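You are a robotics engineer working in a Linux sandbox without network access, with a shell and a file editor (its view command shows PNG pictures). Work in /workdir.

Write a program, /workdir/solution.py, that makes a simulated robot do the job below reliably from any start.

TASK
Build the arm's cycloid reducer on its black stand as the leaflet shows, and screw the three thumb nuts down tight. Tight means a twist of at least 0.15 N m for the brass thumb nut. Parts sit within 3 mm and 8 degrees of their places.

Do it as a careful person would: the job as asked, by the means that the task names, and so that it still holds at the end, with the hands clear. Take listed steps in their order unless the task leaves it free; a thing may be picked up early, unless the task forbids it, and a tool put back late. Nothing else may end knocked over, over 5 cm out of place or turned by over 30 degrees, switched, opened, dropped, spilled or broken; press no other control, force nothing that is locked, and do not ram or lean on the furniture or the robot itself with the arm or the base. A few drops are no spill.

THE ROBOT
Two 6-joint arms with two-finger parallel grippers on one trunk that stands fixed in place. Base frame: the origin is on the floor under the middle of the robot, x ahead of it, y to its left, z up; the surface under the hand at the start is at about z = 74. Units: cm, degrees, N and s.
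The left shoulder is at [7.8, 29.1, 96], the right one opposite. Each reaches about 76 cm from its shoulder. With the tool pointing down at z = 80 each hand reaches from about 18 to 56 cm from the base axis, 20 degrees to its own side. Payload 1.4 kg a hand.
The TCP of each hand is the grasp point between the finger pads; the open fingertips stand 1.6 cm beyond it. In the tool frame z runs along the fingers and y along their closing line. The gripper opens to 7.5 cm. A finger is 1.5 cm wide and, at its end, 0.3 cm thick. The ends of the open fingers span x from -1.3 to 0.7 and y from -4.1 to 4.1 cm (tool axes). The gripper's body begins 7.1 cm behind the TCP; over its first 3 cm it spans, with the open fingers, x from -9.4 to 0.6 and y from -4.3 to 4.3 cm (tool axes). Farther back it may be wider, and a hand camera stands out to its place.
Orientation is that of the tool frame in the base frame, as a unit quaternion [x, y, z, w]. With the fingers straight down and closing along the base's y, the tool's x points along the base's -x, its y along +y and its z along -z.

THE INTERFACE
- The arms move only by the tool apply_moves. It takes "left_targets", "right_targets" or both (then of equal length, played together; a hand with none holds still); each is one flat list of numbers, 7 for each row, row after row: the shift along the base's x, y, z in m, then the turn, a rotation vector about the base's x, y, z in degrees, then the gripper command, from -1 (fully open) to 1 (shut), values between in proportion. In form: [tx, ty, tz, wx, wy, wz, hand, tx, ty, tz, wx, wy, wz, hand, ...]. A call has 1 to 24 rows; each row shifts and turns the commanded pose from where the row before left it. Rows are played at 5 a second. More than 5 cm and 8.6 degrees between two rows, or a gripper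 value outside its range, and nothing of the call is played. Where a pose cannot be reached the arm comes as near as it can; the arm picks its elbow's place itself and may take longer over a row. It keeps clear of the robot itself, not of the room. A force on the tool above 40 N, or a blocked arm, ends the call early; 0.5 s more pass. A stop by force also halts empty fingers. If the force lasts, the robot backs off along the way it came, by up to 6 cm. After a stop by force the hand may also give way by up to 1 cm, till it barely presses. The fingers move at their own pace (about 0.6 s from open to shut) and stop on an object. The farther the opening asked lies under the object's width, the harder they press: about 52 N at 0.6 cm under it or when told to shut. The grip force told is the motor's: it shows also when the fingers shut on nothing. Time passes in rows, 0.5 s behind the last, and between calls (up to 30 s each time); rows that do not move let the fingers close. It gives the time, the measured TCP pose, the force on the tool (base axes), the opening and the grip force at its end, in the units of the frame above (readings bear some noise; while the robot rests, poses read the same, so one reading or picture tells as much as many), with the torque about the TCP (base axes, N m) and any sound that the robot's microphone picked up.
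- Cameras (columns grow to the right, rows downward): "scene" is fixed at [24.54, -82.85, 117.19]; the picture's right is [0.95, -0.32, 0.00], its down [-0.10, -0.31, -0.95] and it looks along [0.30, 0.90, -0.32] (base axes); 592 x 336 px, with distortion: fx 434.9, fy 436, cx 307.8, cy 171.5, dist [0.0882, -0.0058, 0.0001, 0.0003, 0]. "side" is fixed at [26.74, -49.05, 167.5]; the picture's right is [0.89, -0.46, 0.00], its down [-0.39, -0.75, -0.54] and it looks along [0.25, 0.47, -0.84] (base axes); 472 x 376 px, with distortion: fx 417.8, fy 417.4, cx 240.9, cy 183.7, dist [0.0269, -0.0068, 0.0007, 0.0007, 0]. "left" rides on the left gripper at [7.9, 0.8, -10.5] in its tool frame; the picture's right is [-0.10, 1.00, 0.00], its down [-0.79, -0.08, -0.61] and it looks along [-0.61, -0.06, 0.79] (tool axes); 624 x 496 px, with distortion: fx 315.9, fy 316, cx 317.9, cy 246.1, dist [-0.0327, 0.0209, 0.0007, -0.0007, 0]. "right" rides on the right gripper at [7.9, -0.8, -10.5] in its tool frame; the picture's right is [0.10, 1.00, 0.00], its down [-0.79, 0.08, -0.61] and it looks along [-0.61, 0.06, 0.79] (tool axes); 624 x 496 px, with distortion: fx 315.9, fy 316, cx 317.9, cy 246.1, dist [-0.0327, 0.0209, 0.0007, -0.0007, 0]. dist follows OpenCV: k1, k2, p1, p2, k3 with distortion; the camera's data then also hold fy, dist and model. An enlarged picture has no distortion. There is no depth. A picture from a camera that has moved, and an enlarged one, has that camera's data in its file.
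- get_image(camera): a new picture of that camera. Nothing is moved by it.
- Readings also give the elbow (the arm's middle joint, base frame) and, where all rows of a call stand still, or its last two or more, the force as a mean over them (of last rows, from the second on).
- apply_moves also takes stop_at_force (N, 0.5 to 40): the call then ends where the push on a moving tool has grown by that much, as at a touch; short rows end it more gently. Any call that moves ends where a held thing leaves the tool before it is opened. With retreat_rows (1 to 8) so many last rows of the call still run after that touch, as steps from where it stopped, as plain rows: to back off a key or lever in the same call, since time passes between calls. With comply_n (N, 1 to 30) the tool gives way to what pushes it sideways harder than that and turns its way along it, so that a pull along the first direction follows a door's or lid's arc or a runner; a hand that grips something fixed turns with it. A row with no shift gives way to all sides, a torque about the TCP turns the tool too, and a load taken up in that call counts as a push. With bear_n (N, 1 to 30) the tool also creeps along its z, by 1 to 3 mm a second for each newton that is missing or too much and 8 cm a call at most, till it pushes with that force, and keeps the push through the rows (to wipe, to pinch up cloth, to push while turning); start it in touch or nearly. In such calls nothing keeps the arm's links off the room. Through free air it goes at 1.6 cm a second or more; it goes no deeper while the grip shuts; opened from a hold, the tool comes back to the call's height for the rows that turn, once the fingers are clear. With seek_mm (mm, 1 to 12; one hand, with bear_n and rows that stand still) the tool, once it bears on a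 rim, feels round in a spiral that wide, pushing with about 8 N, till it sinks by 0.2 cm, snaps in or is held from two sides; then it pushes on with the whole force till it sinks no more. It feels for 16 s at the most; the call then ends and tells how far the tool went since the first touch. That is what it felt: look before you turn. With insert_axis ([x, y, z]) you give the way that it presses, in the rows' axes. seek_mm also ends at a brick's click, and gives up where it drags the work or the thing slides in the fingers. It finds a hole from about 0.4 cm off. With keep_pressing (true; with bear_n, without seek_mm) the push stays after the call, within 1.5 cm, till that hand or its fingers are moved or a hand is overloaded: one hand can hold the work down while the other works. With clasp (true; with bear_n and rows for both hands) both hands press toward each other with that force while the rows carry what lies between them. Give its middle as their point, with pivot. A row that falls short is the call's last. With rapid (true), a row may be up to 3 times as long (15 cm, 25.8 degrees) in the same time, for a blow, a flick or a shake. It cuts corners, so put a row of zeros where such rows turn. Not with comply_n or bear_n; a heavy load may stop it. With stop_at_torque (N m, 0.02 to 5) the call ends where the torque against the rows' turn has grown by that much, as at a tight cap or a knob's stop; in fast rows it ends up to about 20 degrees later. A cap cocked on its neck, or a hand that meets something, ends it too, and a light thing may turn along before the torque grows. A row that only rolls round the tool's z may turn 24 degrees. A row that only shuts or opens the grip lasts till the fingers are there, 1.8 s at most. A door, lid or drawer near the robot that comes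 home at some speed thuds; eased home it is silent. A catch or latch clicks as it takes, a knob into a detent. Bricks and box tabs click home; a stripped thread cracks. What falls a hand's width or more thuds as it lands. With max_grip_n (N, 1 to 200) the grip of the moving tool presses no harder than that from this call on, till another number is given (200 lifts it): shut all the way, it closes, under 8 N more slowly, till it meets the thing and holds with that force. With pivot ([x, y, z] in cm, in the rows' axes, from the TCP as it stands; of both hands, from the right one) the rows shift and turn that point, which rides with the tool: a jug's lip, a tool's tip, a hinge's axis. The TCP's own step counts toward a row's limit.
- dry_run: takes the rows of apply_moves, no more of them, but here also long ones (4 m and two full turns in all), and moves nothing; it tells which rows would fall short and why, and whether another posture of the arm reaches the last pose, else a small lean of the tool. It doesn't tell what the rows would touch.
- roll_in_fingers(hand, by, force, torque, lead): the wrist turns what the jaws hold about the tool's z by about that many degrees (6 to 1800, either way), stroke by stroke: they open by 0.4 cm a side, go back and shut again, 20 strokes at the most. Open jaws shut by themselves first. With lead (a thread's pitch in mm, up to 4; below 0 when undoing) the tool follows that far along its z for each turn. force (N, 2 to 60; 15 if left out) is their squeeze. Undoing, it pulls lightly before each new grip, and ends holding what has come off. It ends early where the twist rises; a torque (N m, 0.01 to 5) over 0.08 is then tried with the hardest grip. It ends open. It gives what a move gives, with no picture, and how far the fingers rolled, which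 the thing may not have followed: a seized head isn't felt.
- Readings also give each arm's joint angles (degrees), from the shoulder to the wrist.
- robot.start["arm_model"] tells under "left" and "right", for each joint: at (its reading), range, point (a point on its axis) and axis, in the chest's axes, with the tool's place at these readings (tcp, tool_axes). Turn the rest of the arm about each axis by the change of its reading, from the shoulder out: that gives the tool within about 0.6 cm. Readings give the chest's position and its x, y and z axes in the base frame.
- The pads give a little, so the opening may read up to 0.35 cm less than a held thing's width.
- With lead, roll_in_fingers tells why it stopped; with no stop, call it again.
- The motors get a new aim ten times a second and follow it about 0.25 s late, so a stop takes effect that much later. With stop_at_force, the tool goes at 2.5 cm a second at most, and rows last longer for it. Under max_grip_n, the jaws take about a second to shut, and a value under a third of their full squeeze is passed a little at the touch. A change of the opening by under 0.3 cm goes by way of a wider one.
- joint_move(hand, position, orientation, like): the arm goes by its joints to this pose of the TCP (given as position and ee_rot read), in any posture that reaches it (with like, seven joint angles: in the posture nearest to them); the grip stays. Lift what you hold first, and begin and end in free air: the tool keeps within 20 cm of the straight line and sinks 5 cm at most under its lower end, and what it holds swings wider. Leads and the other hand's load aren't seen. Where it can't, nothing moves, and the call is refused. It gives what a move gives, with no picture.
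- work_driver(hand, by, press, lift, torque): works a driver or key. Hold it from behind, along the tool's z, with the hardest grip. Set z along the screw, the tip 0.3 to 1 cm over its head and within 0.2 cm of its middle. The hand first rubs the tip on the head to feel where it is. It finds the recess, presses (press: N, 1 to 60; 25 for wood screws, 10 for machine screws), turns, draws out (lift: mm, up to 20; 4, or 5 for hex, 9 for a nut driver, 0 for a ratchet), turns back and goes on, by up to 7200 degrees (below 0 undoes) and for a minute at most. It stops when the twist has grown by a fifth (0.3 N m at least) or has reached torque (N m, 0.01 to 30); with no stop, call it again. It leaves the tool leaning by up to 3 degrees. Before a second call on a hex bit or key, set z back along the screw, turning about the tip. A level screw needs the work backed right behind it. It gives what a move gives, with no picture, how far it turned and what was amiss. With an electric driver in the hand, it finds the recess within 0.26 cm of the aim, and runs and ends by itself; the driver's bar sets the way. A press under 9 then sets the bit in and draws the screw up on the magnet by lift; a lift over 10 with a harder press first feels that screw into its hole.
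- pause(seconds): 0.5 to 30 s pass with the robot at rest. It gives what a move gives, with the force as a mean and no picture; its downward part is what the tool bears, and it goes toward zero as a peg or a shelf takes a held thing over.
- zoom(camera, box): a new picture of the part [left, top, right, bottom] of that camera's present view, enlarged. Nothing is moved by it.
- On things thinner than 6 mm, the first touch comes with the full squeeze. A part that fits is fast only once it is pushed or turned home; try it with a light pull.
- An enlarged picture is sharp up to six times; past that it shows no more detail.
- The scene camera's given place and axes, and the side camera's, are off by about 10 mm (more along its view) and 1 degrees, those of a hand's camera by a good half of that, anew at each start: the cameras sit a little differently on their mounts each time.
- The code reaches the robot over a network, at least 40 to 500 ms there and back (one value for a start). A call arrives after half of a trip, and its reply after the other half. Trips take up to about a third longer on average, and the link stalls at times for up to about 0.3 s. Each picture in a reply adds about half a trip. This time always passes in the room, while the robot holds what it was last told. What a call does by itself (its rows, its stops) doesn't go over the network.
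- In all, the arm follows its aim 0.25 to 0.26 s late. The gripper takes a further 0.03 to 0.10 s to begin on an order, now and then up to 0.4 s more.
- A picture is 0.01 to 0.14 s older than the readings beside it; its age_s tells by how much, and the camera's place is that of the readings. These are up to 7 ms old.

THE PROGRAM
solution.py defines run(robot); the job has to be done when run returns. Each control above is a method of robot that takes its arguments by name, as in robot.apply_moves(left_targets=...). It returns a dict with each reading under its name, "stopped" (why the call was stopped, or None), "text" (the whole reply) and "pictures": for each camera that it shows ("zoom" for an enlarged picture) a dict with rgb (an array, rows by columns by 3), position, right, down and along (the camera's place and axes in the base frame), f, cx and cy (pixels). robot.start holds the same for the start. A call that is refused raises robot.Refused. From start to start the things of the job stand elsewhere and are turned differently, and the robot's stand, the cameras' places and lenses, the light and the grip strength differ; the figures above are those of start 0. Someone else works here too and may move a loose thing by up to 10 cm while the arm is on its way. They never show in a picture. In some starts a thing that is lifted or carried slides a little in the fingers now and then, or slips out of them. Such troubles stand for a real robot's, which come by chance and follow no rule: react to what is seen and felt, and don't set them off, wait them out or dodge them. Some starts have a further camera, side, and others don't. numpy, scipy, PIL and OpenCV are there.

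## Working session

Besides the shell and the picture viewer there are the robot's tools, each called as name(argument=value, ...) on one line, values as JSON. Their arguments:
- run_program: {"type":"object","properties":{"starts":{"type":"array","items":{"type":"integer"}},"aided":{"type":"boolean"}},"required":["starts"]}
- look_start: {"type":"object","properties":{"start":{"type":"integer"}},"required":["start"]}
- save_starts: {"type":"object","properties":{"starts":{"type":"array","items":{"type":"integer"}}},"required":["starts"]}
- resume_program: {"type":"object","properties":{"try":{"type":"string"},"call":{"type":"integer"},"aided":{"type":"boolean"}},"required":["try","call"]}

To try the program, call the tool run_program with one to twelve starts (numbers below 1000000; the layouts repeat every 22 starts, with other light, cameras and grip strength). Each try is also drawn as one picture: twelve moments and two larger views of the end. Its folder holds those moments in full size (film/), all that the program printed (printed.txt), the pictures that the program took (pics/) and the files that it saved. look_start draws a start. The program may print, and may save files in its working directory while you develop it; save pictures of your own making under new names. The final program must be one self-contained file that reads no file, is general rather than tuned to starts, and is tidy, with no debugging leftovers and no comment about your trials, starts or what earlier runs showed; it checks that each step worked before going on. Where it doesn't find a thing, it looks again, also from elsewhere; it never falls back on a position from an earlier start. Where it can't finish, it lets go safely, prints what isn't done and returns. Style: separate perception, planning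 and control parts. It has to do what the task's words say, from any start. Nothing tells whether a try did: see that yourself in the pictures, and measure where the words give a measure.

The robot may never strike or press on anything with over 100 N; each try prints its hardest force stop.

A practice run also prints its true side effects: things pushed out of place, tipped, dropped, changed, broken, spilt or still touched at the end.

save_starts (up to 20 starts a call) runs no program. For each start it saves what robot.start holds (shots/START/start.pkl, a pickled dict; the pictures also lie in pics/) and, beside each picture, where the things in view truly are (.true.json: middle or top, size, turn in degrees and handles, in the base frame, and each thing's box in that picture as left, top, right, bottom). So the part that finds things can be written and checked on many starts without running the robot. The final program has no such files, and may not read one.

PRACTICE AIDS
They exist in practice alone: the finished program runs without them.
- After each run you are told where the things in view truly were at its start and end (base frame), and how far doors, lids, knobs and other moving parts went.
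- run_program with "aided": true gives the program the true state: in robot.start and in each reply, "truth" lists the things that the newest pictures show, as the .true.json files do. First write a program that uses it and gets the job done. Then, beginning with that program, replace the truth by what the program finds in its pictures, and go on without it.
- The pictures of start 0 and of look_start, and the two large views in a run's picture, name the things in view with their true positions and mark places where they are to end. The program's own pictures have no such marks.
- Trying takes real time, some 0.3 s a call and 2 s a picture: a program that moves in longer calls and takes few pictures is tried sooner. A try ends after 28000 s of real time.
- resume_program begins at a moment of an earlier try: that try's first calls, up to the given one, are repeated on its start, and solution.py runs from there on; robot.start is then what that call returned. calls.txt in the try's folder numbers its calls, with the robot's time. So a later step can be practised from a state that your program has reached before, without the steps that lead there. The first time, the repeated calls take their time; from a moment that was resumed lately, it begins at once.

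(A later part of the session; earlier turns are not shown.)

```bash
cd /workdir && cat src/36_detect.py
```

```text
class Part:
    """One part, with its pose in the base frame as it was last seen."""
    by_top = False  #dev

    def __init__(self, kind, frame, support=0.0):
        self.kind, self.frame, self.support = kind, frame, support
        self.by_top = False  # whether the fingers are to take it by its top only

    @property
    def centre(self):
        return carry(self.frame, EZ * self.kind.height / 2)

    @property
    def lying(self):
        return abs(self.frame[2, 2]) < 0.5

    @property
    def foot(self):
        """The point under its centre at the height of its lowest point."""
        cosine = min(abs(self.frame[2, 2]), 1)
        aslant = self.kind.radius * np.sqrt(1 - cosine ** 2) if cosine < 0.995 else 0
        return self.centre - EZ * (cosine * self.kind.height / 2 + aslant)

    @property
    def top(self):
        return 2 * self.centre - self.foot

    @property
    def spread(self):
        """How far it reaches to the sides."""
        return self.kind.size / 2 if self.lying else self.kind.radius

    @property
    def yaw(self):
        return heading(self.frame[:, 2 if self.lying else 0])

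    def settle(self, eye, level):
        """Moves it along the line of sight till it rests on that level."""
        sight = self.centre - eye
        self.frame = shifted(self.frame, sight * (level - self.foot[2]) / sight[2])


class Chart:
    """A level grid of square cells; its pictures have x along the columns and y along the rows."""

    def __init__(self, low, high, cell):
        self.low, self.cell = np.array(low[:2], float), cell
        self.places = np.stack(np.meshgrid(*(np.arange(a, b, cell) for a, b in zip(self.low, high))), -1)

    def cells(self, points):
        cells = np.round((np.asarray(points)[..., :2] - self.low) / self.cell).astype(int)
        return tuple(cells[..., axis].clip(0, self.places.shape[1 - axis] - 1) for axis in (1, 0))

    def points(self, height):
        return np.dstack([self.places, np.full(self.places.shape[:2], height)])

    def pixels(self, view, height):
        return view.project(self.points(height)).astype(np.float32)

    def annulus(self, inner, outer):
        reach = int(outer / self.cell) + 1
        radii = np.hypot(*np.mgrid[-reach:reach + 1, -reach:reach + 1]) * self.cell
        return ((radii >= inner) & (radii <= outer)).astype(np.uint8)

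    def share(self, mask, inner, outer):
        """For each cell, the share of a ring around it that the mask fills."""
        kernel = self.annulus(inner, outer).astype(np.float32)
        return cv2.filter2D(mask.astype(np.float32), -1, kernel / kernel.sum(), borderType=cv2.BORDER_CONSTANT)


def tones_of(colours):
    """Redness, blueness and lightness on a logarithmic scale."""
    red, green, blue = np.moveaxis(np.log(colours + 8), -1, 0)
    return np.stack([red - green, blue - green, green], -1)


def grey_by_table(colours):
    """Roughly the tone that steel has in a picture, from that of the table, its greenest large surface."""
    tones = tones_of(colours)
    red, blue, _ = tones.T
    greenness = -red - blue - 2 * np.maximum(red - blue, 0)
    low, high = np.percentile(greenness, [75, 92])
    return np.median(tones[(greenness >= low) & (greenness <= high)], 0) + (0.21, -0.01, 0)


def grey_by_pins(view, stand):
    """The tone of steel, from the tops of the stand's pins."""
    return np.median(tones_of(view.colours(view.project(carry(stand, PINS + PIN_TOP * EZ)))), 0)


def colour_masks(colours, grey, valid=True):
    """Sorts pixels by their tone next to that of steel."""
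    red, blue, light = np.moveaxis(tones_of(cv2.GaussianBlur(colours, (0, 0), 0.7)) - grey, -1, 0)
    warm = red - blue > 0.2
    masks = {"table": (red < -0.1) & (red > -0.45) & (np.abs(blue - 0.01) < 0.09) & (light > -0.9),
             "warm": warm, "blue": blue > 0.13,
             "white": (np.abs(red) < 0.1) & ~warm & (blue < 0.13) & (light > -0.35),
             "dark": (red > -0.17) & ~warm & (light < -0.25)}
    return {name: mask & valid for name, mask in masks.items()}


def has_colour(view, part, grey):
    """Whether the side of a part that faces up has its kind's colour."""
    kind, around = part.kind, toward(np.arange(12) * np.pi / 6)
    top = carry(part.frame, np.mean(kind.face) * around + kind.height * EZ)
    colours = view.colours(view.project([part.centre + 0.25 * around if part.lying else top]))
    return colour_masks(colours, grey)[kind.colour].mean() > 0.45


def peaks(score, floor, apart, most):
    """Rows and columns of the highest peaks of a score."""
    score, found = score.astype(np.float32), []
    while len(found) < most and score.max() > floor:
        row, column = np.unravel_index(score.argmax(), score.shape)
        found.append((row, column))
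        cv2.circle(score, (int(column), int(row)), int(apart), 0, -1)
    return found


def dark_squares(view, others):
    """Scores and places of what may be the stand: dark patches of its size with the table around them."""
    chart, level = Chart((5, -80), (90, 80), 0.5), TABLE + PLATE_HEIGHT
    colours, valid = view.colours(chart.pixels(view, level)), view.sees(chart.points(level), others)
    masks = colour_masks(colours, grey_by_table(colours[valid]), valid)
    score = chart.share(masks["dark"], 0, 8.5) * np.sqrt(chart.share(masks["table"], 12, 16).clip(0))
    score -= chart.share(masks["dark"], 11.5, 14) + (length(chart.places) > 72)
    return [(score[cell], np.r_[chart.places[cell], level]) for cell in peaks(score, 0.15, 24, 2)]


def recognise_stand(view, shape, place, others):
    """The stand's pose in a view that has it near the given place, however it is turned."""
    sight = unit(place - view.eye)
    frames = [guess for yaw in np.arange(0, 90, 3) * DEG for nod in np.array([-4, 0, 4]) * DEG
              for guess in at_depths(view, pose(turn(unit(np.cross(sight, EZ)) * nod) @ turn(EZ * yaw), place),
                                     (-3, -1.5, 0, 1.5, 3))]
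    spread = leeway(1.5, 0.1, 0.1)
    square = locate(view, shape, frames, 130, spread, others, shrink=3, keep=5).frame
    fits = [refine(view, shape, square @ upright((0, 0, 0), yaw), spread, others) for yaw in np.arange(4) * np.pi / 2]
    note("stand", [f.support for f in fits])  #dev
    return max(fits, key=lambda fit: fit.support)


def sight_stand(view, shape, stand, others):
    """Fits the stand, with what is on it, near where it is expected."""
    scale = view.focus / length(stand[:3, 3] - view.eye)
    for slack in (0.5, 1.5):
        fit = locate(view, shape, at_depths(view, stand, np.arange(-slack, slack + 0.1, 0.25)), 1.2 * slack * scale,
                     leeway(slack, 0.3 * DEG, 0.3 * DEG), others, shrink=3)
        if fit.support > 0.35:
            break
    return fit


def fit_part(view, kind, frame, slack, others=(), tilt=1 * DEG, depth=None):
    """Fits a part that lies within slack of the pose, however it is turned about its axis."""
    distance = length(frame[:3, 3] - view.eye)
    scale = view.focus / distance
    shrink = int(np.clip(round(scale / 35), 1, 3))
    depth = slack if depth is None else depth
    steps = int(depth * scale * min(kind.radius, 3) / distance / shrink + 0.5)
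    offsets = np.linspace(-depth, depth, 2 * steps + 1) if steps else [0]
    yaws = np.arange(-4, 5) * 2 * np.pi / 9 / kind.fold if kind.fold and not kind.marks else [0]
    frames = [guess for yaw in yaws for guess in at_depths(view, frame @ upright((0, 0, 0), yaw), offsets)]
    spread = leeway(max(depth, 0.2), tilt, 5 * DEG if kind.fold else 0)
    fit = locate(view, kind.core, frames, slack * scale, spread, others, shrink, keep=3)
    if kind.marks and fit.support > 0.2:
        guesses = best_turns(view, kind.marks, fit.frame, 2 * np.pi / kind.fold, others)
        turned = max((refine(view, kind.shape, guess, spread, others) for guess in guesses), key=lambda f: f.support)
        fit = Fit(turned.frame, max(fit.support, turned.support))
    return fit


def fit_held(view, part, fingers):
    """Fits a part between the fingers, where it may have slid or tipped."""
    fit = fit_part(view, part.kind, part.frame, 0.6, [fingers], tilt=0.1 * DEG)
    centre, axis = upright(part.centre), fingers[1][:3, 1]
    for angle in np.array([0] if fit.support > 0.5 else [0, -15, 15]) * DEG:
        tipped = centre @ pose(turn(axis * angle)) @ inverse(centre) @ part.frame
        other = fit_part(view, part.kind, tipped, 0.9, [fingers], tilt=5 * DEG)
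        fit = other if other.support > fit.support + 0.04 else fit
    return fit


class Patch:
    """What a view shows of a level surface, rectified."""

    def __init__(self, view, centre, others, grey, reach=20):
        self.view, self.level, self.others, self.grey = view, centre[2], others, grey
        self.chart = Chart(centre - reach, centre + reach, 0.07)
        pixels = self.chart.pixels(view, self.level)
        self.valid = view.shows(pixels)
        colours = view.colours(pixels)
        self.masks = colour_masks(colours, grey, self.valid)
        self.grain = edge_directions(colours) * self.valid[..., None]

    def circles(self, radius):
        """For each cell, how well edges form a circle around it."""
        reach = int(radius / self.chart.cell) + 2
        y, x = np.mgrid[-reach:reach + 1, -reach:reach + 1].astype(np.float32)
        ring = np.clip(1 - np.abs(np.hypot(x, y) - radius / self.chart.cell), 0, 1)
        ring /= ring.sum() * np.maximum(x * x + y * y, 1)
        return sum(cv2.filter2D(self.grain[..., index], -1, ring * pattern)
                   for index, pattern in enumerate((x * x - y * y, 2 * x * y)))

    def standing(self, kind):
        """Poses at which a part of this kind may stand."""
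        eye = self.view.eye
        growth = (eye[2] - self.level) / (eye[2] - self.level - kind.height)
        inner, outer = np.array(kind.face) * growth
        rims = {CAM: [outer], DISC: [inner]}.get(kind, [inner, outer])
        colour = self.chart.share(self.masks[kind.colour], inner, outer)
        score = np.mean([self.circles(rim) for rim in rims], 0) * np.clip(colour / 0.6, 0, 1)
        return [upright(np.r_[eye[:2] + (self.chart.places[cell] - eye[:2]) / growth, self.level])
                for cell in peaks(score, 0.15, outer / self.chart.cell, kind.count + 3)]

    def blobs(self, colour):
        """Middle and heading of each blob of that colour that is as large as a small part."""
        mask = cv2.morphologyEx(self.masks[colour].astype(np.uint8), cv2.MORPH_CLOSE, self.chart.annulus(0, 0.3))
        for contour in cv2.findContours(mask, cv2.RETR_EXTERNAL, cv2.CHAIN_APPROX_SIMPLE)[0]:
            if 0.6 < cv2.contourArea(contour) * self.chart.cell ** 2 < 8:
                middle = cv2.minAreaRect(contour)[0]
                yield np.r_[self.chart.low + np.array(middle) * self.chart.cell, self.level]

    def parts(self):
        """The parts that stand or lie in view."""
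        view, others, found = self.view, self.others, []
        for kind in KINDS:
            for frame in self.standing(kind):
                fit = fit_part(view, kind, frame, 0.25, others, depth=0.3)
                found.append(Part(kind, fit.frame, fit.support))
        found = distinct(part for part in found if part.support > 0.4 and has_colour(view, part, self.grey))
        for kind in (ROLLER, SPACER):
            for middle in self.blobs(kind.colour):
                centre = view.on_level(view.project(middle), self.level + kind.radius)
                if all(length(part.centre - centre) > part.kind.radius + 0.4 or part.support < 0.55 for part in found):
                    fit = fit_lying(view, kind, centre, 0.5, others)
                    lying = Part(kind, fit.frame, fit.support)
                    found += [lying] if has_colour(view, lying, self.grey) else []
        return distinct(part for part in found if part.support > 0.45 and top_shown(view, part, others))


def fit_lying(view, kind, centre, slack, others=(), headings=np.arange(0, 180, 7.5) * DEG):
    """Fits a part that lies on its side."""
    frames = [upright(centre, yaw) @ pose(turn(EY * np.pi / 2), -EX * kind.height / 2) for yaw in headings]
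    scale = view.focus / length(centre - view.eye)
    shrink = int(np.clip(round(scale / 35), 1, 3))
    guesses = [guess for frame in frames for guess in at_depths(view, frame, np.linspace(-0.7, 0.7, 3) * slack)]
    return locate(view, kind.core, guesses, slack * scale, leeway(slack, (6 * DEG, DEG), 0), others, shrink, keep=3)


def top_shown(view, part, others):
    rim = part.kind.face[1] * toward(np.arange(8) * np.pi / 4) + EZ * part.kind.height
    return view.sees(carry(part.frame, rim), others).all()


def distinct(parts):
    """Of parts that would take the same room, keeps the best supported."""
    kept = []
    for part in sorted(parts, key=lambda part: -part.support - 0.08 * min(part.kind.radius, 2.6)):
        if all(length((part.centre - other.centre)[:2]) > 0.8 * (part.kind.width + other.kind.width) / 2
               for other in kept):
            kept.append(part)
    return kept


class Scene:
    """All that is known of the table: the stand, the parts on and around it, and the ground between them."""

    def __init__(self):
        self.stand = None
        self.eccentric = self.disc_yaw = None
        self.fitted, self.loose, self.doubtful = [], [], []
        self.shunned = []  # orientations of the hand in which the present step has failed
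        self.chart = Chart((-20, -100), (110, 100), 0.4)
        self.seen, self.searched, self.bare, self.covered = np.zeros((4,) + self.chart.places.shape[:2], bool)
        self.map_ground()

    def assembly(self, *without):
        """The stand's shape with the parts that are on it; their poses are in the stand's frame."""
        shape = stand_shape()
        for part in self.fitted:
            if part not in without:
                shape.add(part.kind.shape, part.frame, edges=part.kind not in GEAR)
        return shape

    def set_gear(self, cam_yaw, disc_yaw=None):
        """Notes how the cam and the disc are turned; left to itself, the disc meshes with the pins."""
        self.eccentric = ECCENTRICITY * toward(cam_yaw)
        self.disc_yaw = np.pi - cam_yaw / DISC.fold if disc_yaw is None else disc_yaw
        for part in self.fitted:
            if part.kind in GEAR:
                part.frame = upright(self.eccentric, self.disc_yaw if part.kind is DISC else cam_yaw)

    def seat(self, part):
        self.fitted.append(part)
        self.set_gear(heading(self.eccentric), self.disc_yaw)

    def spare(self, kind):
        return [part for part in self.loose if part.kind is kind]

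    def missing(self, kind):
        return kind.count - sum(part.kind is kind for part in self.fitted + self.loose)

    def forget(self, place, radius):
        """Has the table round a place searched anew."""
        self.searched &= length(self.chart.places - place[:2]) > radius
        for part in self.loose:
            if length((part.foot - place)[:2]) < radius:
                part.support = 0.3

    def lose(self, part, radius):
        """Has a part looked for anew."""
        self.loose = [other for other in self.loose if other is not part]
        self.forget(part.foot, radius)

    def over_stand(self, part):
        return np.abs(carry(inverse(self.stand), part.foot)[:2]).max() < 8.2

    def fixtures(self):
        return [(self.assembly(), self.stand), (Shape().block(box_corners(*BEAM)), np.eye(4))]

    def around(self, part):
        """The things that may hide a loose part."""
        return self.fixtures() + [(other.kind.shape, other.frame) for other in self.loose
                                  if other is not part and length(other.foot - part.foot) < 12]

    def take_in(self, patch, parts):
        """Notes the parts in a patch of the table, and where something else covers it."""
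        explained = np.zeros(patch.valid.shape, np.uint8)
        outlines = [carry(self.stand, box_corners((-9.5, -9.5, -PLATE_HEIGHT), (9.5, 9.5, 1)))]
        for part in self.loose + parts:
            rim = (part.kind.radius + 0.5) * toward(np.arange(12) * np.pi / 6)
            outlines.append(carry(part.frame, np.vstack([rim, rim + EZ * part.kind.height])))
        for points in outlines:
            shadow = patch.view.on_level(patch.view.project(points), TABLE)[:, :2]
            if patch.view.sees(points, ()).any():
                cells = ((shadow - patch.chart.low) / patch.chart.cell).clip(-3000, 3000)
                cv2.fillConvexPoly(explained, cv2.convexHull(cells.astype(np.int32)), 1)
        cells = patch.chart.cells(self.chart.places)
        shown = length(patch.chart.places[cells] - self.chart.places) < 0.1
        shown &= patch.view.sees(self.chart.points(TABLE), patch.others)
        self.seen |= shown
        self.searched |= self.chart.share(shown & patch.view.sees(self.chart.points(TABLE + 2.5), ()), 0, 1.6) > 0.97
        bare = shown & (patch.chart.share(patch.masks["table"], 0, 0.3)[cells] > 0.8)
        self.bare |= bare
        self.covered |= shown & ~patch.masks["table"][cells] & (explained[cells] == 0)
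        self.map_ground()
        empty = self.chart.share(bare, 0, 2) > 0.98
        tray = self.chart.share(self.ground > TABLE, 1.5, 3) > 0.3
        for part in parts:
            part.settle(patch.view.eye, TABLE + TRAY_HEIGHT * tray[self.chart.cells(part.foot)])
        parts = distinct(parts + [part for part in self.loose + self.doubtful if not empty[self.chart.cells(part.foot)]])
        self.doubtful = [part for part in parts if self.beyond[self.chart.cells(part.foot)]]
        self.loose = [part for part in parts if part not in self.doubtful]

    def map_ground(self):
        """Sets the ground's height. An island in the bare table is flat like a tray; what lies beyond may be tall."""
        def opened(mask, radius):
            return cv2.morphologyEx(mask.astype(np.uint8), cv2.MORPH_OPEN, self.chart.annulus(0, radius))

        distances = length(self.chart.places) - (50 if self.stand is None else length(self.stand[:2, 3]))
        unknown = ~self.seen & (distances > 15)
        _, labels = cv2.connectedComponents(opened((self.seen & ~self.bare & (distances > 0)) | unknown, 5.5))
        self.beyond = (self.chart.share(labels == labels[-1, -1], 0, 2) > 0.01) & ~self.bare
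        covered = opened((self.covered & ~self.bare) | unknown, 0.9)
        depth = cv2.distanceTransform(self.beyond.astype(np.uint8), cv2.DIST_L2, 3) * self.chart.cell
        self.ground = TABLE + np.where(self.beyond & ((covered > 0) | (depth > 5)),
                                       np.minimum(6 + 2 * depth, 28), covered * TRAY_HEIGHT)
```

```bash
cd /workdir && cat src/50_arm.py src/55_scout.py
```

```text
# ======================================================================================
# Control
# ======================================================================================

class Arm:
    """Moves one arm. Its joints are soft and stick, so each command leads the joint by its friction."""

    FRICTION = DEG * np.array([0.28, 0.85, 0.6, 0.53, 0.44, 0.38])
    STIFFNESS = 100 * np.array([80, 80, 80, 20, 10, 10])
    WRIST = np.array([0, 0, 0, 1, 1, 1])

    def __init__(self, robot, hand):
        self.robot, self.hand = robot, hand
        self.model = ArmModel(hand)
        self.kinematics = self.model.kinematics
        self._read(robot.start)
        self.steady()
        self.opening = WIDEST
        self.drift = DEG * np.array([0, 0, 0, 0.15, 0, 0])
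        self.load = None
        self.told_mounts = []

    @property
    def tool(self):
        return self.model.tool(self.joints)

    @property
    def held(self):
        """The pose of the part in the fingers."""
        return self.tool @ self.load.frame

    @property
    def holding(self):
        return self.gap > self.opening + 0.25

    @property
    def fingers(self):
        return finger_shape(max(self.gap, self.load.kind.width) if self.load else self.gap), self.tool

    def _read(self, reply):
        self.told = pose(Rotation.from_quat(reply[self.hand + "_ee_rot"]).as_matrix(), reply[self.hand + "_position"])
        self._match(self.kinematics.from_reading(reply[self.hand + "_joint angles"]), self.told, 0.0005)
        self.gap = reply[self.hand + "_finger_gap"]
        self.force = np.array(reply.get(self.hand + "_mean force", reply[self.hand + "_force"]))  #dev
        self.torque = np.array(reply[self.hand + "_ft_torque"])

    def _match(self, joints, told, doubt):
        """Sharpens coarse joint angles by the tool's pose as the robot tells it."""
        tool = self.kinematics.forward(joints)
        weights = np.repeat([200, 1000], 3)
        miss = weights * np.r_[told[:3, 3] - tool[:3, 3], turn_vector(told @ inverse(tool))]
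        jacobian = weights[:, None] * self.kinematics.jacobian(joints, tool[:3, 3])
        self.joints = joints + np.linalg.solve(jacobian.T @ jacobian + np.eye(6) / doubt ** 2, jacobian.T @ miss)

    def _rows(self, commands, openings):
        """The robot's rows for a list of joint commands, rounded as it rounds them."""
        rows = []
        for joints, opening in zip(commands, openings):
            goal = self.kinematics.forward(np.clip(joints, *self.kinematics.limits.T))
            shift, spin = goal[:3, 3] - self.aim[:3, 3], turn_vector(goal @ inverse(self.aim)) / DEG
            count = int(max(length(shift) / 4.95, length(spin) / 8.5)) + 1
            shift, spin = (shift / count).round(2), (spin / count).round(2)
            self.aim = pose(turn(spin * count * DEG) @ self.aim[:3, :3], self.aim[:3, 3] + shift * count)
            rows += [[*shift / 100, *spin, np.clip(1 - 2 * opening / WIDEST, -1, 1)]] * count
        return np.array(rows)

    def play(self, commands, openings=None):
        openings = np.broadcast_to(self.opening if openings is None else openings, len(commands))
        if not np.isfinite(commands).all():
            raise Setback("a pose is out of reach")
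        if self.load and self.load.kind is COVER:
            commands = [joints - self.sag(joints) for joints in commands]
        rows = self._rows(commands, openings)
        for chunk in np.array_split(rows, -(-len(rows) // 24)):
            reply = self.robot.apply_moves(**{self.hand + "_targets": chunk.ravel().tolist()})
            self.opening = (1 - chunk[-1, 6]) * WIDEST / 2
            self._read(reply)
            trouble = reply["stopped"] or next((key for key in reply if "out of reach" in key), None)
            if trouble:
                note("STOPPED", reply["text"])  #dev
                raise Setback(trouble)

    def steady(self):
        """Commands the present pose outright: rows are relative, and a stop leaves it unknown how far they got."""
        self.aim, self.aim_known = self.told, True
        try:
            self._read(self.robot.joint_move(hand=self.hand, position=self.aim[:3, 3].tolist(),
                                             orientation=Rotation.from_matrix(self.aim[:3, :3]).as_quat().tolist()))
        except self.robot.Refused:
            self.aim_known = False

    def led(self, path):
        """The commands under which the joints follow a path in spite of their friction."""
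        lead, commands = np.zeros(6), []
        for before, after in zip([self.joints, *path], path):
            lead = np.clip(lead + (after - before) / (0.06 * DEG), -1, 1)
            commands.append(after + lead * self.FRICTION)
        return np.array(commands)

    def glide(self, legs, opening=None, pace=1.0):
        """Follows legs of joint angles; the fingers take the new opening once they are on their way."""
        if not all(np.isfinite(leg).all() for leg in legs):
            raise Setback("a pose is out of reach")
        path, ends = [self.joints], []
        for leg in legs:
            path += list(paced(self.kinematics, np.vstack([path[-1], leg]), pace))
            ends.append(len(path) - 1)
        path += path[-1:] * int(min(np.ptp(stretch(path)), stretch(path[-1]), 12))
        openings = np.full(len(path), self.opening if opening is None else opening)
        openings[:ends[0] + 1 if len(legs) > 1 else 0] = self.opening
        self.play(self.led(path[1:] + path[-1:]), openings)
        miss = path[-1] - self.joints  #dev
        note("  glide", self.hand, len(path), "miss", miss / DEG, self.tool[:3, 3] - self.model.tool(path[-1])[:3, 3], "F", self.force)  #dev
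        if self.aim_known and np.abs(self.joints - path[-1]).max() > 7 * DEG:
            raise Setback("the arm did not follow")

    def move(self, tool, pace=0.5):
        """Goes straight to a pose nearby."""
        start = self.tool
        self.glide([np.array([self.model.joints(between(start, tool, share)) for share in (0.25, 0.5, 0.75, 1)])],
                   pace=pace)

    def reach(self, tool):
        """Goes straight to a pose nearby, and again while it is off; tells whether it got there."""
        for ease in (1, 1, 1, 1.6, 2):
            miss = tool[:3, 3] - self.tool[:3, 3]
            if abs(miss[2] + 0.05) > 0.12 * ease or length(miss) > 0.25 * ease:
                self.move(shifted(tool, 0.1 * EZ * (miss[2] < -1)))
        return length(tool[:3, 3] - self.tool[:3, 3]) < 0.6

    def sweep(self, tools):
        self.glide([np.array([self.model.joints(tool) for tool in tools])], pace=1.25)

    def travel(self, obstacles, tool, opening=None):
        """Goes over the obstacles to a pose in free air."""
        goal = self.model.joints(tool)
        if self.kinematics.room(goal) < 0:
            raise Setback("a pose is out of reach")
        points = np.vstack([hand_points(gap, self.model.mount)[0] for gap in (self.gap, opening or self.gap)])
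        if self.load:
            points = np.vstack([points, carry(self.load.frame, self.load.kind.shape.points[::3])])
        self.glide(route(self.model, obstacles, self.joints, goal, points, 2.6 if self.load else 1.8), opening)
        if not self.aim_known:
            self.steady()

    def wiggle(self, point, shift, yaw):
        """Shifts and turns a point of the hand by a little with the wrist, which a fading shake frees of friction."""
        jacobian = self.model.jacobian(self.joints, point)[:, 3:]
        effect = np.vstack([self.landing(point) @ jacobian[:3], jacobian[5]])
        goal = self.joints + np.r_[0, 0, 0, np.linalg.solve(effect, [*shift, yaw])]
        shakes = np.r_[np.linspace(2, 0.8, 5) * (-1) ** np.arange(5), 0]
        change = goal - self.joints  #dev
        self.play(goal - self.drift + np.outer(shakes, self.WRIST * self.FRICTION))
        self.drift += 0.35 * self.WRIST * (self.joints - goal).clip(-0.3 * DEG, 0.3 * DEG)
        note("  wiggle", change[3:] / DEG, "miss", (goal - self.joints) / DEG, "drift", self.drift / DEG)  #dev

    def landing(self, point):
        """The matrix that takes a point's offset from a target to where it lands when the shoulder sinks."""
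        way = self.model.jacobian(self.joints, point)[:3, 1]
        return np.c_[np.eye(2), -way[:2] / way[2]]

    def sink(self, point, depth):
        """Lowers a point of the hand with the shoulder alone, so that the other joints stay put."""
        angle = -depth / self.model.jacobian(self.joints, point)[2, 1]
        angles = np.linspace(0.7 * self.FRICTION[1], 1.05 * self.FRICTION[1] + angle, 4)
        self.play(self.joints + np.outer(angles, np.eye(6)[1]))

    def strain(self, joints, point, force):
        """How far the commands must lie beyond the joints for a point of the hand to press down."""
        return -force * self.model.jacobian(joints, point)[2] / self.STIFFNESS

    def sag(self, joints):
        """How far the joints give under the cover, the only part heavy enough to matter."""
        return self.strain(joints, carry(self.model.tool(joints), self.load.centre), 1.3) * (1, 1, 1, 2.4, 1, 1)

    def press(self, point, tool, force):
        """Goes straight to a pose and presses down with that force on what the hand meets there."""
        start = self.tool
        shares = np.r_[np.linspace(0, 1, int(length((tool - start)[:3, 3]) / 0.6) + 3)[1:], 1]
        path = np.array([self.model.joints(between(start, tool, share)) for share in shares])
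        commands = self.led(path) + np.outer(shares ** 4, self.strain(self.joints, point, force))
        self.play(commands)
        note("  press", force, "miss", self.tool[:3, 3] - tool[:3, 3], "F", self.force, "lag", (commands[-1] - self.joints) / DEG)  #dev

    def jiggle(self, point, force, radius, twist=0.0):
        """Eases off, then presses down while the wrist circles and twists, so that a caught part works itself in."""
        phases = np.arange(15) * 2 * np.pi / 4.6
        swell = np.sin(np.linspace(0.2, np.pi, len(phases))) ** 0.7
        jacobian = self.model.jacobian(self.joints, point)
        effect = np.vstack([jacobian[:2, 3:], jacobian[5, 3:]])
        wishes = np.c_[radius * np.cos(phases), radius * np.sin(phases), twist * np.sin(phases / 2)]
        changes = np.c_[np.zeros((len(phases), 3)), np.linalg.solve(effect, wishes.T * swell).T]
        lead = np.clip(changes / (0.05 * DEG), -1, 1) * self.FRICTION
        push = np.eye(6)[1] * self.FRICTION + self.strain(self.joints, point, force)
        start = self.tool  #dev
        self.play(self.joints + changes + lead + np.outer(np.minimum(np.arange(len(phases)) / 3, 1), push))
        note("  jiggle", force, radius, "went", self.tool[:3, 3] - start[:3, 3], "F", self.force)  #dev

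    def grip(self, opening):
        self.play([self.joints] * 3, opening)

    def picture(self, centre, zoom):
        """An enlarged part of the hand camera's view."""
        half = LENS[2] / (2 * np.clip(zoom, 1, 6))
        centre = np.clip(centre, half, LENS[2] - half)
        picture = self.robot.zoom(camera=self.hand, box=np.r_[centre - half, centre + half].tolist())["pictures"]["zoom"]
        axes = Rotation.from_matrix(np.c_[picture["right"], picture["down"], picture["along"]]).as_matrix()
        told, nominal = pose(axes, picture["position"]), self.kinematics.mount
        self.told_mounts.append(difference(self.kinematics.forward(self.joints) @ nominal, told))
        self._match(self.joints, told @ inverse(nudged(nominal, np.median(self.told_mounts, 0))), 0.003)
        return picture

    def look(self, points, margin=0.0):
        """A view that holds the points and a margin round them."""
        local = carry(inverse(self.model.camera(self.joints)), np.atleast_2d(points))
        pixels = np.vstack([(local[:, :2] + side * margin) / local[:, 2:] for side in (-1, 1)]) * LENS[0] + LENS[1]
        low, high = pixels.min(0).clip(0, LENS[2]), pixels.max(0).clip(0, LENS[2])
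        picture = self.picture((low + high) / 2, (LENS[2] / np.maximum(high - low, 1)).min())
        return View(picture, self.model.camera(self.joints))


class Scout:
    """Takes the hand cameras to where they see the stand and the parts, and keeps the scene up to date."""

    CALIBRATION_VIEWS = ((24, 10, 0, 0), (20, 25, 45, 0), (34, 0, 45, 20), (22, 5, 15, -35), (36, 15, -15, 0),
                         (17, 30, 0, 0), (22, 5, -15, 35), (20, 25, -45, 0))  # distance, tilt, swing, roll

    def __init__(self, arms, scene):
        self.arms, self.scene = arms, scene
        self.working, self.calibrated, self.greys = set(HANDS), [], {}

    def park(self, hand):
        arm = self.arms[hand]
        bearing = arm.kinematics.side * 55 * DEG
        place = arm.kinematics.base + 32 * toward(bearing) + 3 * EZ
        arm.travel(Obstacles(self.scene), pose(hand_axes(bearing, 12 * DEG), place), WIDEST)
        self.working.discard(hand)

    def call(self, hand):
        """The arm of that side, once the other is out of its way."""
        for other in self.working - {hand}:
            self.park(other)
        self.working.add(hand)
        return self.arms[hand]

    def face(self, target, distance, hands=None, **wishes):
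        """Turns the camera of the handiest arm on a target."""
        obstacles = Obstacles(self.scene)
        options = [(cost + 3 * (hand not in self.working) + 8 * (farther - 1), hand, tool)
                   for hand in hands or self.calibrated for farther in (1, 1.25, 1.6, 2.2, 3)
                   for cost, tool in [viewpoint(self.arms[hand].model, obstacles, target, farther * distance, **wishes)]]
        _, hand, tool = min(options, key=lambda option: option[0])
        arm = self.call(hand)
        arm.travel(obstacles, tool)
        return arm

    def stand_places(self, hand):
        """Places where the stand may be, the likeliest first."""
        if self.scene.stand is not None:
            yield self.scene.stand[:3, 3]
        arm, doubtful = self.arms[hand], []
        for x, y in ((45, 8), (36, 34), (38, -14)):
            target = np.array([x, y * arm.kinematics.side, TABLE + PLATE_HEIGHT])
            view = self.face(target, 38, [hand]).look(target, 100)
            for score, place in dark_squares(view, [arm.fingers]):
                note("dark", score, place)  #dev
                if score > 0.45:
                    yield place
                else:
                    doubtful.append((score, place))
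        yield from (place for _, place in sorted(doubtful, key=lambda pair: -pair[0]))

    def spot_stand(self, hand):
        """The stand's pose as this arm's camera sees it, if it finds it; notes the tone that steel has to it."""
        for place in self.stand_places(hand):
            arm = self.face(place, 32, [hand], tilt=10 * DEG)
            view = arm.look(place, 13)
            fit = recognise_stand(view, stand_shape(), place, [arm.fingers])
            keep(view, "spot", ("stand", fit.frame))  #dev
            if fit.support > 0.42:
                self.greys[hand] = grey_by_pins(view, fit.frame)
                return fit.frame
        return None

    def calibrate(self):
        """Finds the stand, and learns from views of it how far the arms are from their readings."""
        sightings = []
        for hand in HANDS + HANDS:
            arm = self.arms[hand]
            frame, mounted = None if hand in self.calibrated else self.spot_stand(hand), False
            if frame is None:
                continue
            self.calibrated.append(hand)
            seen = inverse(arm.model.camera(arm.joints)) @ frame
            sightings.append((arm.model, arm.joints, seen))
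            greys = [self.greys[hand]]
            for index, (distance, *angles) in enumerate(self.CALIBRATION_VIEWS):
                mounted = mounted or arm.model.fit_mount(arm.picture(np.array([312, 270]), 1.6), arm.gap)
                if index in (0, 2):
                    frame = self.scene.stand = calibrate(sightings, frame)
                self.face(frame[:3, 3], distance, [hand], **dict(zip(("tilt", "swing", "roll"), DEG * np.array(angles))))
                view = arm.look(carry(frame, box_corners((-7, -7, 0), (7, 7, 1))))
                fit = locate(view, stand_shape(), at_depths(view, frame, np.arange(-2, 2.1, 0.5)),
                             3 * view.focus / distance, leeway(1, 0.05, 0.05), [arm.fingers], shrink=3, keep=3)
                note("sighting", hand, fit.support, fit.count, difference(frame, fit.frame))  #dev
                keep(view, "sighting", ("stand", fit.frame))  #dev
                if fit.support > 0.42:
                    sightings.append((arm.model, arm.joints, inverse(view.camera) @ fit.frame))
                    greys.append(grey_by_pins(view, fit.frame))
            self.greys[hand] = np.median(greys, 0)
            self.scene.stand = calibrate(sightings, frame)

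    def scan(self, centre, distance=34, **wishes):
        """Notes the parts around a point of the table."""
        arm, scene = self.face(centre, distance, **wishes), self.scene
        patch = Patch(arm.look(centre, 0.37 * distance), centre, [arm.fingers] + scene.fixtures(), self.greys[arm.hand])
        parts = [part for part in patch.parts() if not scene.over_stand(part)]
        note("scan", centre, [(p.kind.name, p.foot, p.support, p.lying) for p in parts])  #dev
        keep(patch.view, "scan", ("centre", upright(centre)), *[(p.kind.name, p.frame) for p in parts])  #dev
        scene.take_in(patch, parts)

    def survey(self, kinds, **wishes):
        """Scans the table outward from the stand until all parts of these kinds are found."""
        scene, places = self.scene, self.scene.chart.points(TABLE)
        reach = np.min([length((places - arm.kinematics.base)[..., :2]) for arm in self.arms.values()], 0)
        field = (reach < 76) & (length(places - scene.stand[:3, 3]) < 52) & (Obstacles(scene).clearance(places, False) > 2)
        self.scan_behind_stand(kinds)
        for _ in range(30):
            wanted = field & ~scene.searched & ~(scene.beyond & scene.seen)
            share = scene.chart.share(wanted, 0, 11) * wanted
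            if not any(scene.missing(kind) > 0 for kind in kinds) or share.max() < 0.015:
                break
            score = share * np.exp(-(length(places - scene.stand[:3, 3]) / 26) ** 2 - (reach / 75) ** 6)
            for hand in self.working:
                score *= np.where(places[..., 1] * self.arms[hand].kinematics.side > -10, 1, 0.3)
            centre = places[np.unravel_index(score.argmax(), score.shape)]
            self.scan(centre, **wishes)
            field &= length(places - centre) > 9

    def scan_behind_stand(self, kinds):
        """Looks down behind the stand, with the wrist rolled so that the camera stands far out."""
        scene, middle = self.scene, np.r_[self.scene.stand[:2, 3], TABLE]
        for hand in sorted(self.calibrated, key=lambda hand: length(middle - self.arms[hand].kinematics.base)):
            kinematics = self.arms[hand].kinematics
            places = middle + 13 * toward(heading(middle - kinematics.base) + np.array([0, -0.4, 0.4]))
            if any(scene.missing(kind) > 0 for kind in kinds) and not scene.searched[scene.chart.cells(places)].all():
                self.scan(places[0], 30, hands=[hand], tilt=20 * DEG, roll=90 * DEG * kinematics.side)

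    def scan_stand(self, kind):
        """Looks for a part that has fallen on the stand."""
        scene = self.scene
        for swing in np.array([-45, 45]) * DEG:
            arm = self.face(scene.stand[:3, 3], 27, swing=swing)
            view = arm.look(scene.stand[:3, 3], 10)
            stand = sight_stand(view, scene.assembly(), scene.stand, [arm.fingers]).frame
            for level in (0, DISC.height, THREAD_END):
                patch = Patch(view, carry(stand, level * EZ), [arm.fingers], self.greys[arm.hand], reach=12)
                strays = [part for part in patch.parts() if part.kind is kind and scene.over_stand(part) and all(
                    length(view.project(part.centre) - view.project(carry(stand, other.centre))) > view.focus / 27
                    for other in scene.fitted if other.kind.colour == kind.colour)]
                note("strays", level, [(p.foot, p.support, p.lying) for p in strays])  #dev
                keep(view, "strays", *[(p.kind.name, p.frame) for p in strays])  #dev
                scene.loose = distinct(scene.loose + strays)

    def find(self, kind):
        """The loose parts of a kind; where it knows of none, it looks for them again, also from elsewhere."""
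        scene = self.scene
        for wishes in ({}, {"tilt": 20 * DEG, "swing": 45 * DEG}, {"tilt": 20 * DEG, "swing": -45 * DEG}):
            self.survey([kind], **wishes)
            if scene.missing(kind) > 0:
                self.scan_stand(kind)
            if scene.spare(kind):
                return scene.spare(kind)
            scene.forget(scene.stand[:3, 3], np.inf)
        raise Setback("the " + kind.name + " was not found")

    def shaft_yaw(self):
        """How the flat of the motor's shaft is turned on the stand."""
        shaft, stand, views = shaft_shape(), self.scene.stand, []
        for swing in np.array([-55, 55]) * DEG:
            arm = self.face(stand[:3, 3], 19, tilt=15 * DEG, swing=swing)
            view = arm.look(stand[:3, 3], 5)
            seen = sight_stand(view, stand_shape(), stand, [arm.fingers]).frame
            views.append((arm.look(carry(seen, EZ), 1), seen))
        options = [inverse(seen) @ refine(view, shaft, guess, leeway(0.01, 0, 10 * DEG)).frame
                   for view, seen in views for guess in best_turns(view, shaft, seen, 2 * np.pi, keep=3)]
        fits = [[refine(view, shaft, seen @ turned, leeway(0.01, 0, DEG), reaches=(3,)) for view, seen in views]
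                for turned in options]
        best = max(fits, key=lambda pair: sum(fit.support for fit in pair))
        note("shaft", [(heading(o[:, 0]) / DEG, [f.support for f in p]) for o, p in zip(options, fits)])  #dev
        for (view, _), fit in zip(views, best): keep(view, "shaft", ("shaft", fit.frame))  #dev
        return heading(sum((inverse(seen) @ fit.frame)[:, 0] for (_, seen), fit in zip(views, best)))

    def inspect(self, arm, part):
        """Measures a loose part from close by; forgets it if it is not there."""
        kind, others = part.kind, [arm.fingers] + self.scene.around(part)
        view = arm.look(part.centre, min(kind.size / 2 + 1.3, 6.5))
        if part.lying:
            fit = fit_lying(view, kind, part.centre, 1.2, others)
        else:
            fit = fit_part(view, kind, part.frame, 1.3, others, depth=1.5)
        note("inspect", kind.name, fit.support, fit.count, Part(kind, fit.frame).foot, fit.frame[:2, 2] / DEG)  #dev
        keep(view, "inspect", (kind.name, fit.frame))  #dev
        if fit.support < 0.42:
            self.scene.lose(part, 14)
            raise Setback("the " + kind.name + " is not where it was")
        part.frame, part.support = fit.frame, 1.0
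        if not self.scene.over_stand(part):
            level = TABLE + TRAY_HEIGHT * (part.foot[2] > TABLE + TRAY_HEIGHT / 2)
            part.frame = shifted(part.frame, EZ * (level - part.foot[2]))
        return Part(kind, fit.frame)

    def inspect_load(self, arm):
        """Measures how the held part sits in the fingers."""
        kind = arm.load.kind
        view = arm.look(carry(arm.tool, arm.load.centre), min(kind.size / 2 + 0.5, 7))
        fit = fit_held(view, Part(kind, arm.held), arm.fingers)
        note("load", kind.name, fit.support, fit.count, (inverse(arm.tool) @ fit.frame)[:3, 3] - arm.load.frame[:3, 3], turn_vector(inverse(arm.tool) @ fit.frame @ inverse(arm.load.frame)) / DEG)  #dev
        keep(view, "load", (kind.name, fit.frame), ("fingers%f" % max(arm.gap, kind.width), arm.tool))  #dev
        if fit.support < 0.35:
            raise Setback("the " + kind.name + " does not sit well in the fingers")
        arm.load.frame = inverse(arm.tool) @ shifted(fit.frame, BLOOM * (fit.frame[:3, 3] - view.eye))

    def sight_seat(self, arm, seat):
        """Measures the held part and the stand in one picture; gives the stand's pose."""
        kind, assembly, stand = seat.kind, self.scene.assembly(), self.scene.stand
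        points = [carry(arm.tool, arm.load.centre), *carry(stand, [seat.frame[:3, 3], EZ])]
        view = arm.look(points, np.clip(kind.radius + 1, 3, 6))
        stand = sight_stand(view, assembly, stand, [arm.fingers, (kind.shape, arm.held)])
        fit = locate(view, kind.shape, [arm.held], 12, leeway(0.2, DEG, DEG * bool(kind.fold)),
                     [arm.fingers, (assembly, stand.frame)], keep=1)
        note("  sight", stand.support, stand.count, difference(self.scene.stand, stand.frame), "held", fit.support, view.camera[:3, :3].T @ (fit.frame - arm.held)[:3, 3], view.camera[:3, :3].T @ turn_vector(fit.frame @ inverse(arm.held)) / DEG)  #dev
        keep(view, "seat", ("stand", stand.frame), (kind.name, fit.frame), *[(p.kind.name, stand.frame @ p.frame) for p in self.scene.fitted[-1:]])  #dev
        if length(np.cross(fit.frame[:3, 3] - arm.held[:3, 3], unit(arm.held[:3, 3] - view.eye))) > 0.04 or fit.support < 0.3:
            self.inspect_load(arm)
        if stand.support < 0.3:
            raise Setback("the stand is not seen well")
        if not kind.fold:
            arm.load.frame = arm.load.frame @ upright((0, 0, 0), -heading((inverse(stand.frame) @ arm.held)[:, 0]))
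        return stand.frame

    def sight_fitted(self, arm, part, low, high):
        """Finds a part that was let go at its place, between two heights; gives its height and the stand's pose."""
        scene, kind, assembly = self.scene, part.kind, self.scene.assembly(part)
        view = arm.look(carry(scene.stand, [part.foot + EZ * kind.height, part.foot, EZ]), np.clip(kind.radius + 1, 3, 6))
        stand = sight_stand(view, assembly, scene.stand, [arm.fingers, (kind.shape, scene.stand @ part.frame)]).frame
        others = [arm.fingers, (assembly, stand)]
        guesses = [stand @ shifted(part.frame, EZ * (height - part.foot[2])) for height in np.arange(low, high, 0.15)]
        fit = locate(view, kind.core, guesses, 10, leeway(0.15, DEG, 5 * DEG * (kind is DISC)), others, keep=3)
        eye, foot = carry(inverse(stand), [view.eye, fit.frame[:3, 3]])
        sight = foot - eye
        foot += sight * (BLOOM if kind in GEAR else (part.foot - foot)[:2] @ sight[:2] / (sight[:2] @ sight[:2]))
        note("fitted", kind.name, fit.support, fit.count, foot - part.foot, foot - eye - sight, (inverse(stand) @ fit.frame)[:2, 2] / DEG)  #dev
        keep(view, "fitted", ("stand", stand), (kind.name, fit.frame))  #dev
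        if fit.support < 0.35 or length((foot - part.foot)[:2]) > 0.4:
            raise Setback("the " + kind.name + " is not seen at its place")
        if kind in (CAM, DISC, ROLLER):
            self.measure_gear(view, CAM if kind is CAM else DISC, stand, others)
        return foot[2], stand

    def measure_gear(self, view, kind, stand, others):
        """Notes how the cam or the disc is turned."""
        scene = self.scene
        fit = fit_part(view, kind, stand @ upright(scene.eccentric, scene.disc_yaw), 0.3, others, 0, 0)
        yaw = heading((inverse(stand) @ fit.frame)[:, 0])
        note("gear", kind.name, fit.support, (inverse(stand) @ fit.frame)[:3, 3], "cam", heading(scene.eccentric) / DEG, "yaw", yaw / DEG, "mesh", wrap(yaw - np.pi + heading(scene.eccentric) / 7, 2 * np.pi / 7) / DEG)  #dev
        if fit.support > 0.4 and kind is DISC:
            scene.set_gear(heading(scene.eccentric), yaw)
        elif fit.support > 0.4 and abs(wrap(yaw - heading(scene.eccentric))) < 25 * DEG:
            scene.set_gear(yaw)
```

```bash
cd /workdir && cat hooks.py devrun.py ed.py nv.sh rv.py sol_whole.py sol_fetch.py build.sh
```

```text
# ---- development hooks
import os as _os, time as _time, pickle as _pickle
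np.set_printoptions(precision=3, suppress=True, linewidth=200)
DEV = {"log": None, "robot": None, "views": 0, "t0": _time.time()}
def _fmt(v):
    if isinstance(v, (float, np.floating)): return "%.3f" % v
    if isinstance(v, (list, tuple)): return "[" + " ".join(map(_fmt, v)) + "]"
    if isinstance(v, np.ndarray): return "(" + " ".join(("%.3f" % x).rstrip("0").rstrip(".") for x in v.ravel()) + ")"
    return str(v)
def note(*values):
    r = DEV["robot"]
    line = ("c%d p%d t%d " % (r.n, r.pics, r.time) if r else "") + " ".join(map(_fmt, values))
    print(line, file=DEV["log"], flush=True)
def keep(view, label, *items):
    """items: (name, frame)"""
    if DEV["log"]:
        with open("fits.pkl", "ab") as f:
            _pickle.dump((DEV["robot"].pics, label, view.focus, view.centre, view.camera, items), f)
def checkpoint(job):
    if DEV["log"]:
        with open("state_%d.pkl" % DEV["robot"].n, "wb") as f:
            _pickle.dump(DEV["freeze"](job), f)
        note("checkpoint")
"""development driver: logging robot, checkpoints"""
import os; os.environ['OPENBLAS_NUM_THREADS']='1'
import sys, time, pickle, io, traceback, shutil, glob
import lib, numpy as np
class Rec:
    def __init__(s,robot,n=0):
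        s._r=robot; s.start=robot.start; s.Refused=robot.Refused; s._f=open('log.pkl','wb'); s.n=n; s.pics=0; s.time=robot.start.get('time',0)
        s._log('start',{},robot.start,0)
    def _log(s,name,kw,r,dt):
        r=dict(r); r['pictures']={c:{k:v for k,v in p.items() if k!='rgb'} for c,p in r.get('pictures',{}).items()}
        pickle.dump((name,kw,r,dt),s._f); s._f.flush()
    def __getattr__(s,name):
        f=getattr(s._r,name)
        def g(**kw):
            if s.__dict__.get('limit') and time.time()>s.limit: raise SystemExit('time limit')
            t=time.time()
            try: r=f(**kw)
            except s.Refused as e: lib.note('REFUSED',name,e); raise
            s.n+=1; s.time=r.get('time',s.time); s._log(name,kw,r,time.time()-t)
            if r.get('pictures'): s.pics+=1
            for l in r.get('text','').split('\n'):
                if any(w in l for w in ('sound','heard','thud','crack','click')): lib.note('SOUND',l)
            return r
        return g
class P(pickle.Pickler):
    def persistent_id(s,o):
        if isinstance(o,Rec): return 'robot'
        if isinstance(o,lib.Kind): return o.name
def freeze(job):
    b=io.BytesIO(); P(b).dump(job); return b.getvalue()
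def thaw(path,robot=None):
    class U(pickle.Unpickler):
        def persistent_load(s,p): return robot if p=='robot' else {k.name:k for k in lib.KINDS}[p]
    return U(io.BytesIO(pickle.load(open(path,'rb')))).load()
def start_number(): return int(os.getcwd().split('start')[-1].split('_')[0])
def begin(robot,resume=None,limit=None):
    """resume: (run folder prefix, call)"""
    robot=Rec(robot,resume[1] if resume else 0); robot.limit=limit and time.time()+limit
    lib.DEV.update(log=open('notes.txt','w'),robot=robot,freeze=freeze); shutil.copy('/workdir/lib.py','lib_used.txt')
    if resume: return thaw(glob.glob('/workdir/runs/%s*/state_%d.pkl'%resume)[0],robot)
    return lib.Job(robot)
def guarded(f):
    t=time.time()
    try: f()
    except BaseException as e:
        lib.note('EXC',traceback.format_exc()); print('EXC',repr(e)[:200])
    lib.note('real',time.time()-t,'cpu',time.process_time(),'MB',__import__('resource').getrusage(0).ru_maxrss//1024)
def whole(robot,resume=None,limit=5000,before=None,until=None):
    job=begin(robot,resume,limit)
    def f():
        if before: before(job)
        if until:
            while not until(job): job.persist(job.fit_next); lib.checkpoint(job)
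            return
        try: job.work(); print('DONE')
        except lib.Setback: print('NOT DONE',job.undone())
        job.persist(job.withdraw)
    guarded(f)
def sub(path,*pairs):
    import glob
    path=glob.glob('/workdir/src/'+path+'*')[0]; s=open(path).read()
    for a,b in zip(pairs[::2],pairs[1::2]):
        assert s.count(a)==1,(path,a,s.count(a)); s=s.replace(a,b)
    open(path,'w').write(s)
def block(path,start,new):
    """replaces the def/class that begins with start"""
    import glob,re
    path=glob.glob('/workdir/src/'+path+'*')[0]; L=open(path).read().split('\n')
    ix=[i for i,l in enumerate(L) if l.lstrip().startswith(start)]; assert len(ix)==1,(start,ix)
    i=ix[0]; ind=len(L[i])-len(L[i].lstrip()); j=i+1
    while j<len(L) and (not L[j].strip() or len(L[j])-len(L[j].lstrip())>ind): j+=1
    if new.strip():
        while not L[j-1].strip(): j-=1
        L[i:j]=new.strip('\n').split('\n')
    else: del L[i:j]
    open(path,'w').write('\n'.join(L))
#!/bin/bash
# nv.sh run pattern [width]
grep -E "$2" $(ls -d /workdir/runs/$1 /workdir/runs/$1_* 2>/dev/null | head -1)/notes.txt | cut -d' ' -f2- | sed -E 's/([0-9]\.[0-9][0-9])[0-9]/\1/g; s/-?0\.00\b/0/g; s/\b0\././g; s/  +/ /g' | cut -c1-${3:-150}
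"""review of a run's kept views"""
from tune import *
from devrun import thaw
import sys
KN={k.name:k for k in KINDS}
def folder(run): return sorted(glob.glob(f'/workdir/runs/{run}') or glob.glob(f'/workdir/runs/{run}_*') or glob.glob(f'/workdir/runs/{run}*'))[0]
def kept(run,label=None):
    d=folder(run); fs=sorted(glob.glob(d+'/pics/*zoom.png'),key=lambda f:int(os.path.basename(f).split('_')[0])); fs=[f for f in fs if not os.path.basename(f).startswith('000')]; out=[]
    with open(d+'/fits.pkl','rb') as f:
        while True:
            try: n,l,foc,c,cam,items=pickle.load(f)
            except EOFError: break
            if label is None or l.startswith(label): out.append(dict(n=n,label=l,f=foc,cx=c[0],cy=c[1],cam=cam,items=items,file=fs[n-1] if n<=len(fs) else None))
    return out
def vw(k): return View(dict(k,rgb=cv2.imread(k['file'])[...,::-1]),k['cam'])
def shape_of(n):
    if n in KN: return KN[n].shape
    if n.startswith('fingers'): return finger_shape(float(n[7:]))
    return {'stand':stand_shape(),'shaft':shaft_shape()}.get(n)
def show(k,size=1.0,marks=True):
    v=vw(k); im=draw(v,[(shape_of(n),f) for n,f in k['items'] if shape_of(n) and marks])[::-1,::-1]
    im=cv2.resize(im,None,fx=size,fy=size,interpolation=cv2.INTER_AREA); cv2.putText(im,'p%d %s'%(k['n'],k['label']),(3,12),0,.4,(255,0,255),1); return im
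def state(run,n=-1):
    fs=sorted(glob.glob(folder(run)+'/state_*.pkl'),key=lambda f:int(f.split('_')[-1][:-4])); return thaw(fs[n] if n<1 else folder(run)+'/state_%d.pkl'%n)
if __name__=='__main__':
    run,what=sys.argv[1:3]; size=float(sys.argv[3]) if len(sys.argv)>3 else .5
    ks=list({k['n']:k for k in kept(run) if str(k['n']) in what.split(',')}.values()) if what[0].isdigit() else kept(run,what)
    save('a',grid([show(k,size,len(sys.argv)<5) for k in ks],min(len(ks),int(2.6/size))))
import sys; sys.path.insert(0,'/workdir')
from devrun import *
def run(robot): whole(robot,limit=4600)
import sys; sys.path.insert(0,'/workdir')
from devrun import *
def run(robot):
    job=begin(robot,None,2300)
    def f():
        job.persist(job.prepare); lib.checkpoint(job); job.fetch(); lib.checkpoint(job); job.withdraw()
    guarded(f)
#!/bin/bash
# lib.py = all sources with development hooks; "final" writes solution.py without them
cd /workdir; cat src/*.py hooks.py > lib.py
if [ "$1" = final ]; then cat src/*.py | grep -v '#dev$' > solution.py; fi
```

```bash
cd /workdir && ./nv.sh 028_start9 'plan slide|sweep|pick |inspect|SETBACK' 170 | head -24; python rv.py 028_start9 dragged 0.5 && python - <<'E'
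import cv2
im=cv2.imread('/workdir/v/a.png'); print(im.shape); cv2.imwrite('/workdir/v/a.png', im[:500,:1250])
E
```

```text
p43 t203 plan slide lobed disc (71.72 1.24 74) 32.70 4.26 right (-.51 3.96 0) False
p44 t222 inspect lobed disc .73 0 (72.36 1.38 74.23) (.27 -.67)
p44 t222 pick lobed disc right moved (.64 .13 0) 0 joints (23.72 81.08 -39.74 -18.94 -16.14 71.12) -44.14 
p44 t233 sweep from (.30 .35 1.51) (0 .1 2.7)
p47 t260 plan slide lobed disc (72.57 1.74 74) 57.65 5.90 right (-1.33 3.77 0) False
p48 t277 inspect lobed disc .78 0 (72.59 1.65 74.20) (.36 -.59)
p48 t277 pick lobed disc right moved (.02 -.08 0) 0 joints (19.66 87.97 -52.52 -13.86 -1.02 77.42) -52.10 
p48 t290 sweep from (.06 .16 .50) (-4.9 -2.9 2.2)
p51 t309 plan slide lobed disc (72.56 1.69 74) 58.04 5.86 right (-1.33 3.77 0) False
p52 t325 inspect lobed disc .77 0 (72.59 1.66 74.18) (.36 -.59)
p52 t325 pick lobed disc right moved (.03 -.02 0) 0 joints (19.62 87.85 -52.27 -13.99 -1.02 77.42) -52.16 
p52 t339 sweep from (.12 .06 .49) (-3 -1.7 1.1)
p55 t359 plan slide lobed disc (72.56 1.68 74) 58.09 5.86 right (-1.33 3.77 0) False
p56 t375 inspect lobed disc .77 0 (72.62 1.67 74.22) (.32 -.59)
p56 t375 pick lobed disc right moved (.05 0 0) 0 joints (19.61 87.82 -52.21 -14.02 -1.02 77.42) -52.36 
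p56 t387 sweep from (.23 -.30 .12) (-2.2 -.5 2.8)
p59 t407 plan slide lobed disc (72.57 1.64 74) 58.86 5.86 right (-1.33 3.77 0) False
p60 t423 inspect lobed disc .78 0 (72.62 1.66 74.19) (.34 -.61)
p60 t423 pick lobed disc right moved (.04 .02 0) 0 joints (19.58 87.79 -52.15 -14.05 -1.02 77.42) -52.32 
p60 t436 sweep from (.11 .10 .47) (3.1 .3 -.3)
p63 t455 plan slide lobed disc (72.55 1.60 74) 58.72 5.80 right (-1.32 3.77 0) False
p64 t472 inspect lobed disc .78 0 (72.61 1.69 74.22) (.31 -.59)
p64 t472 pick lobed disc right moved (.05 .09 0) 0 joints (19.56 87.62 -51.79 -14.24 -1.02 77.42) -52.27 
p64 t485 sweep from (.13 -.02 .21) (-9.1 -4.3 3.1)
(1488, 1560, 3)
```

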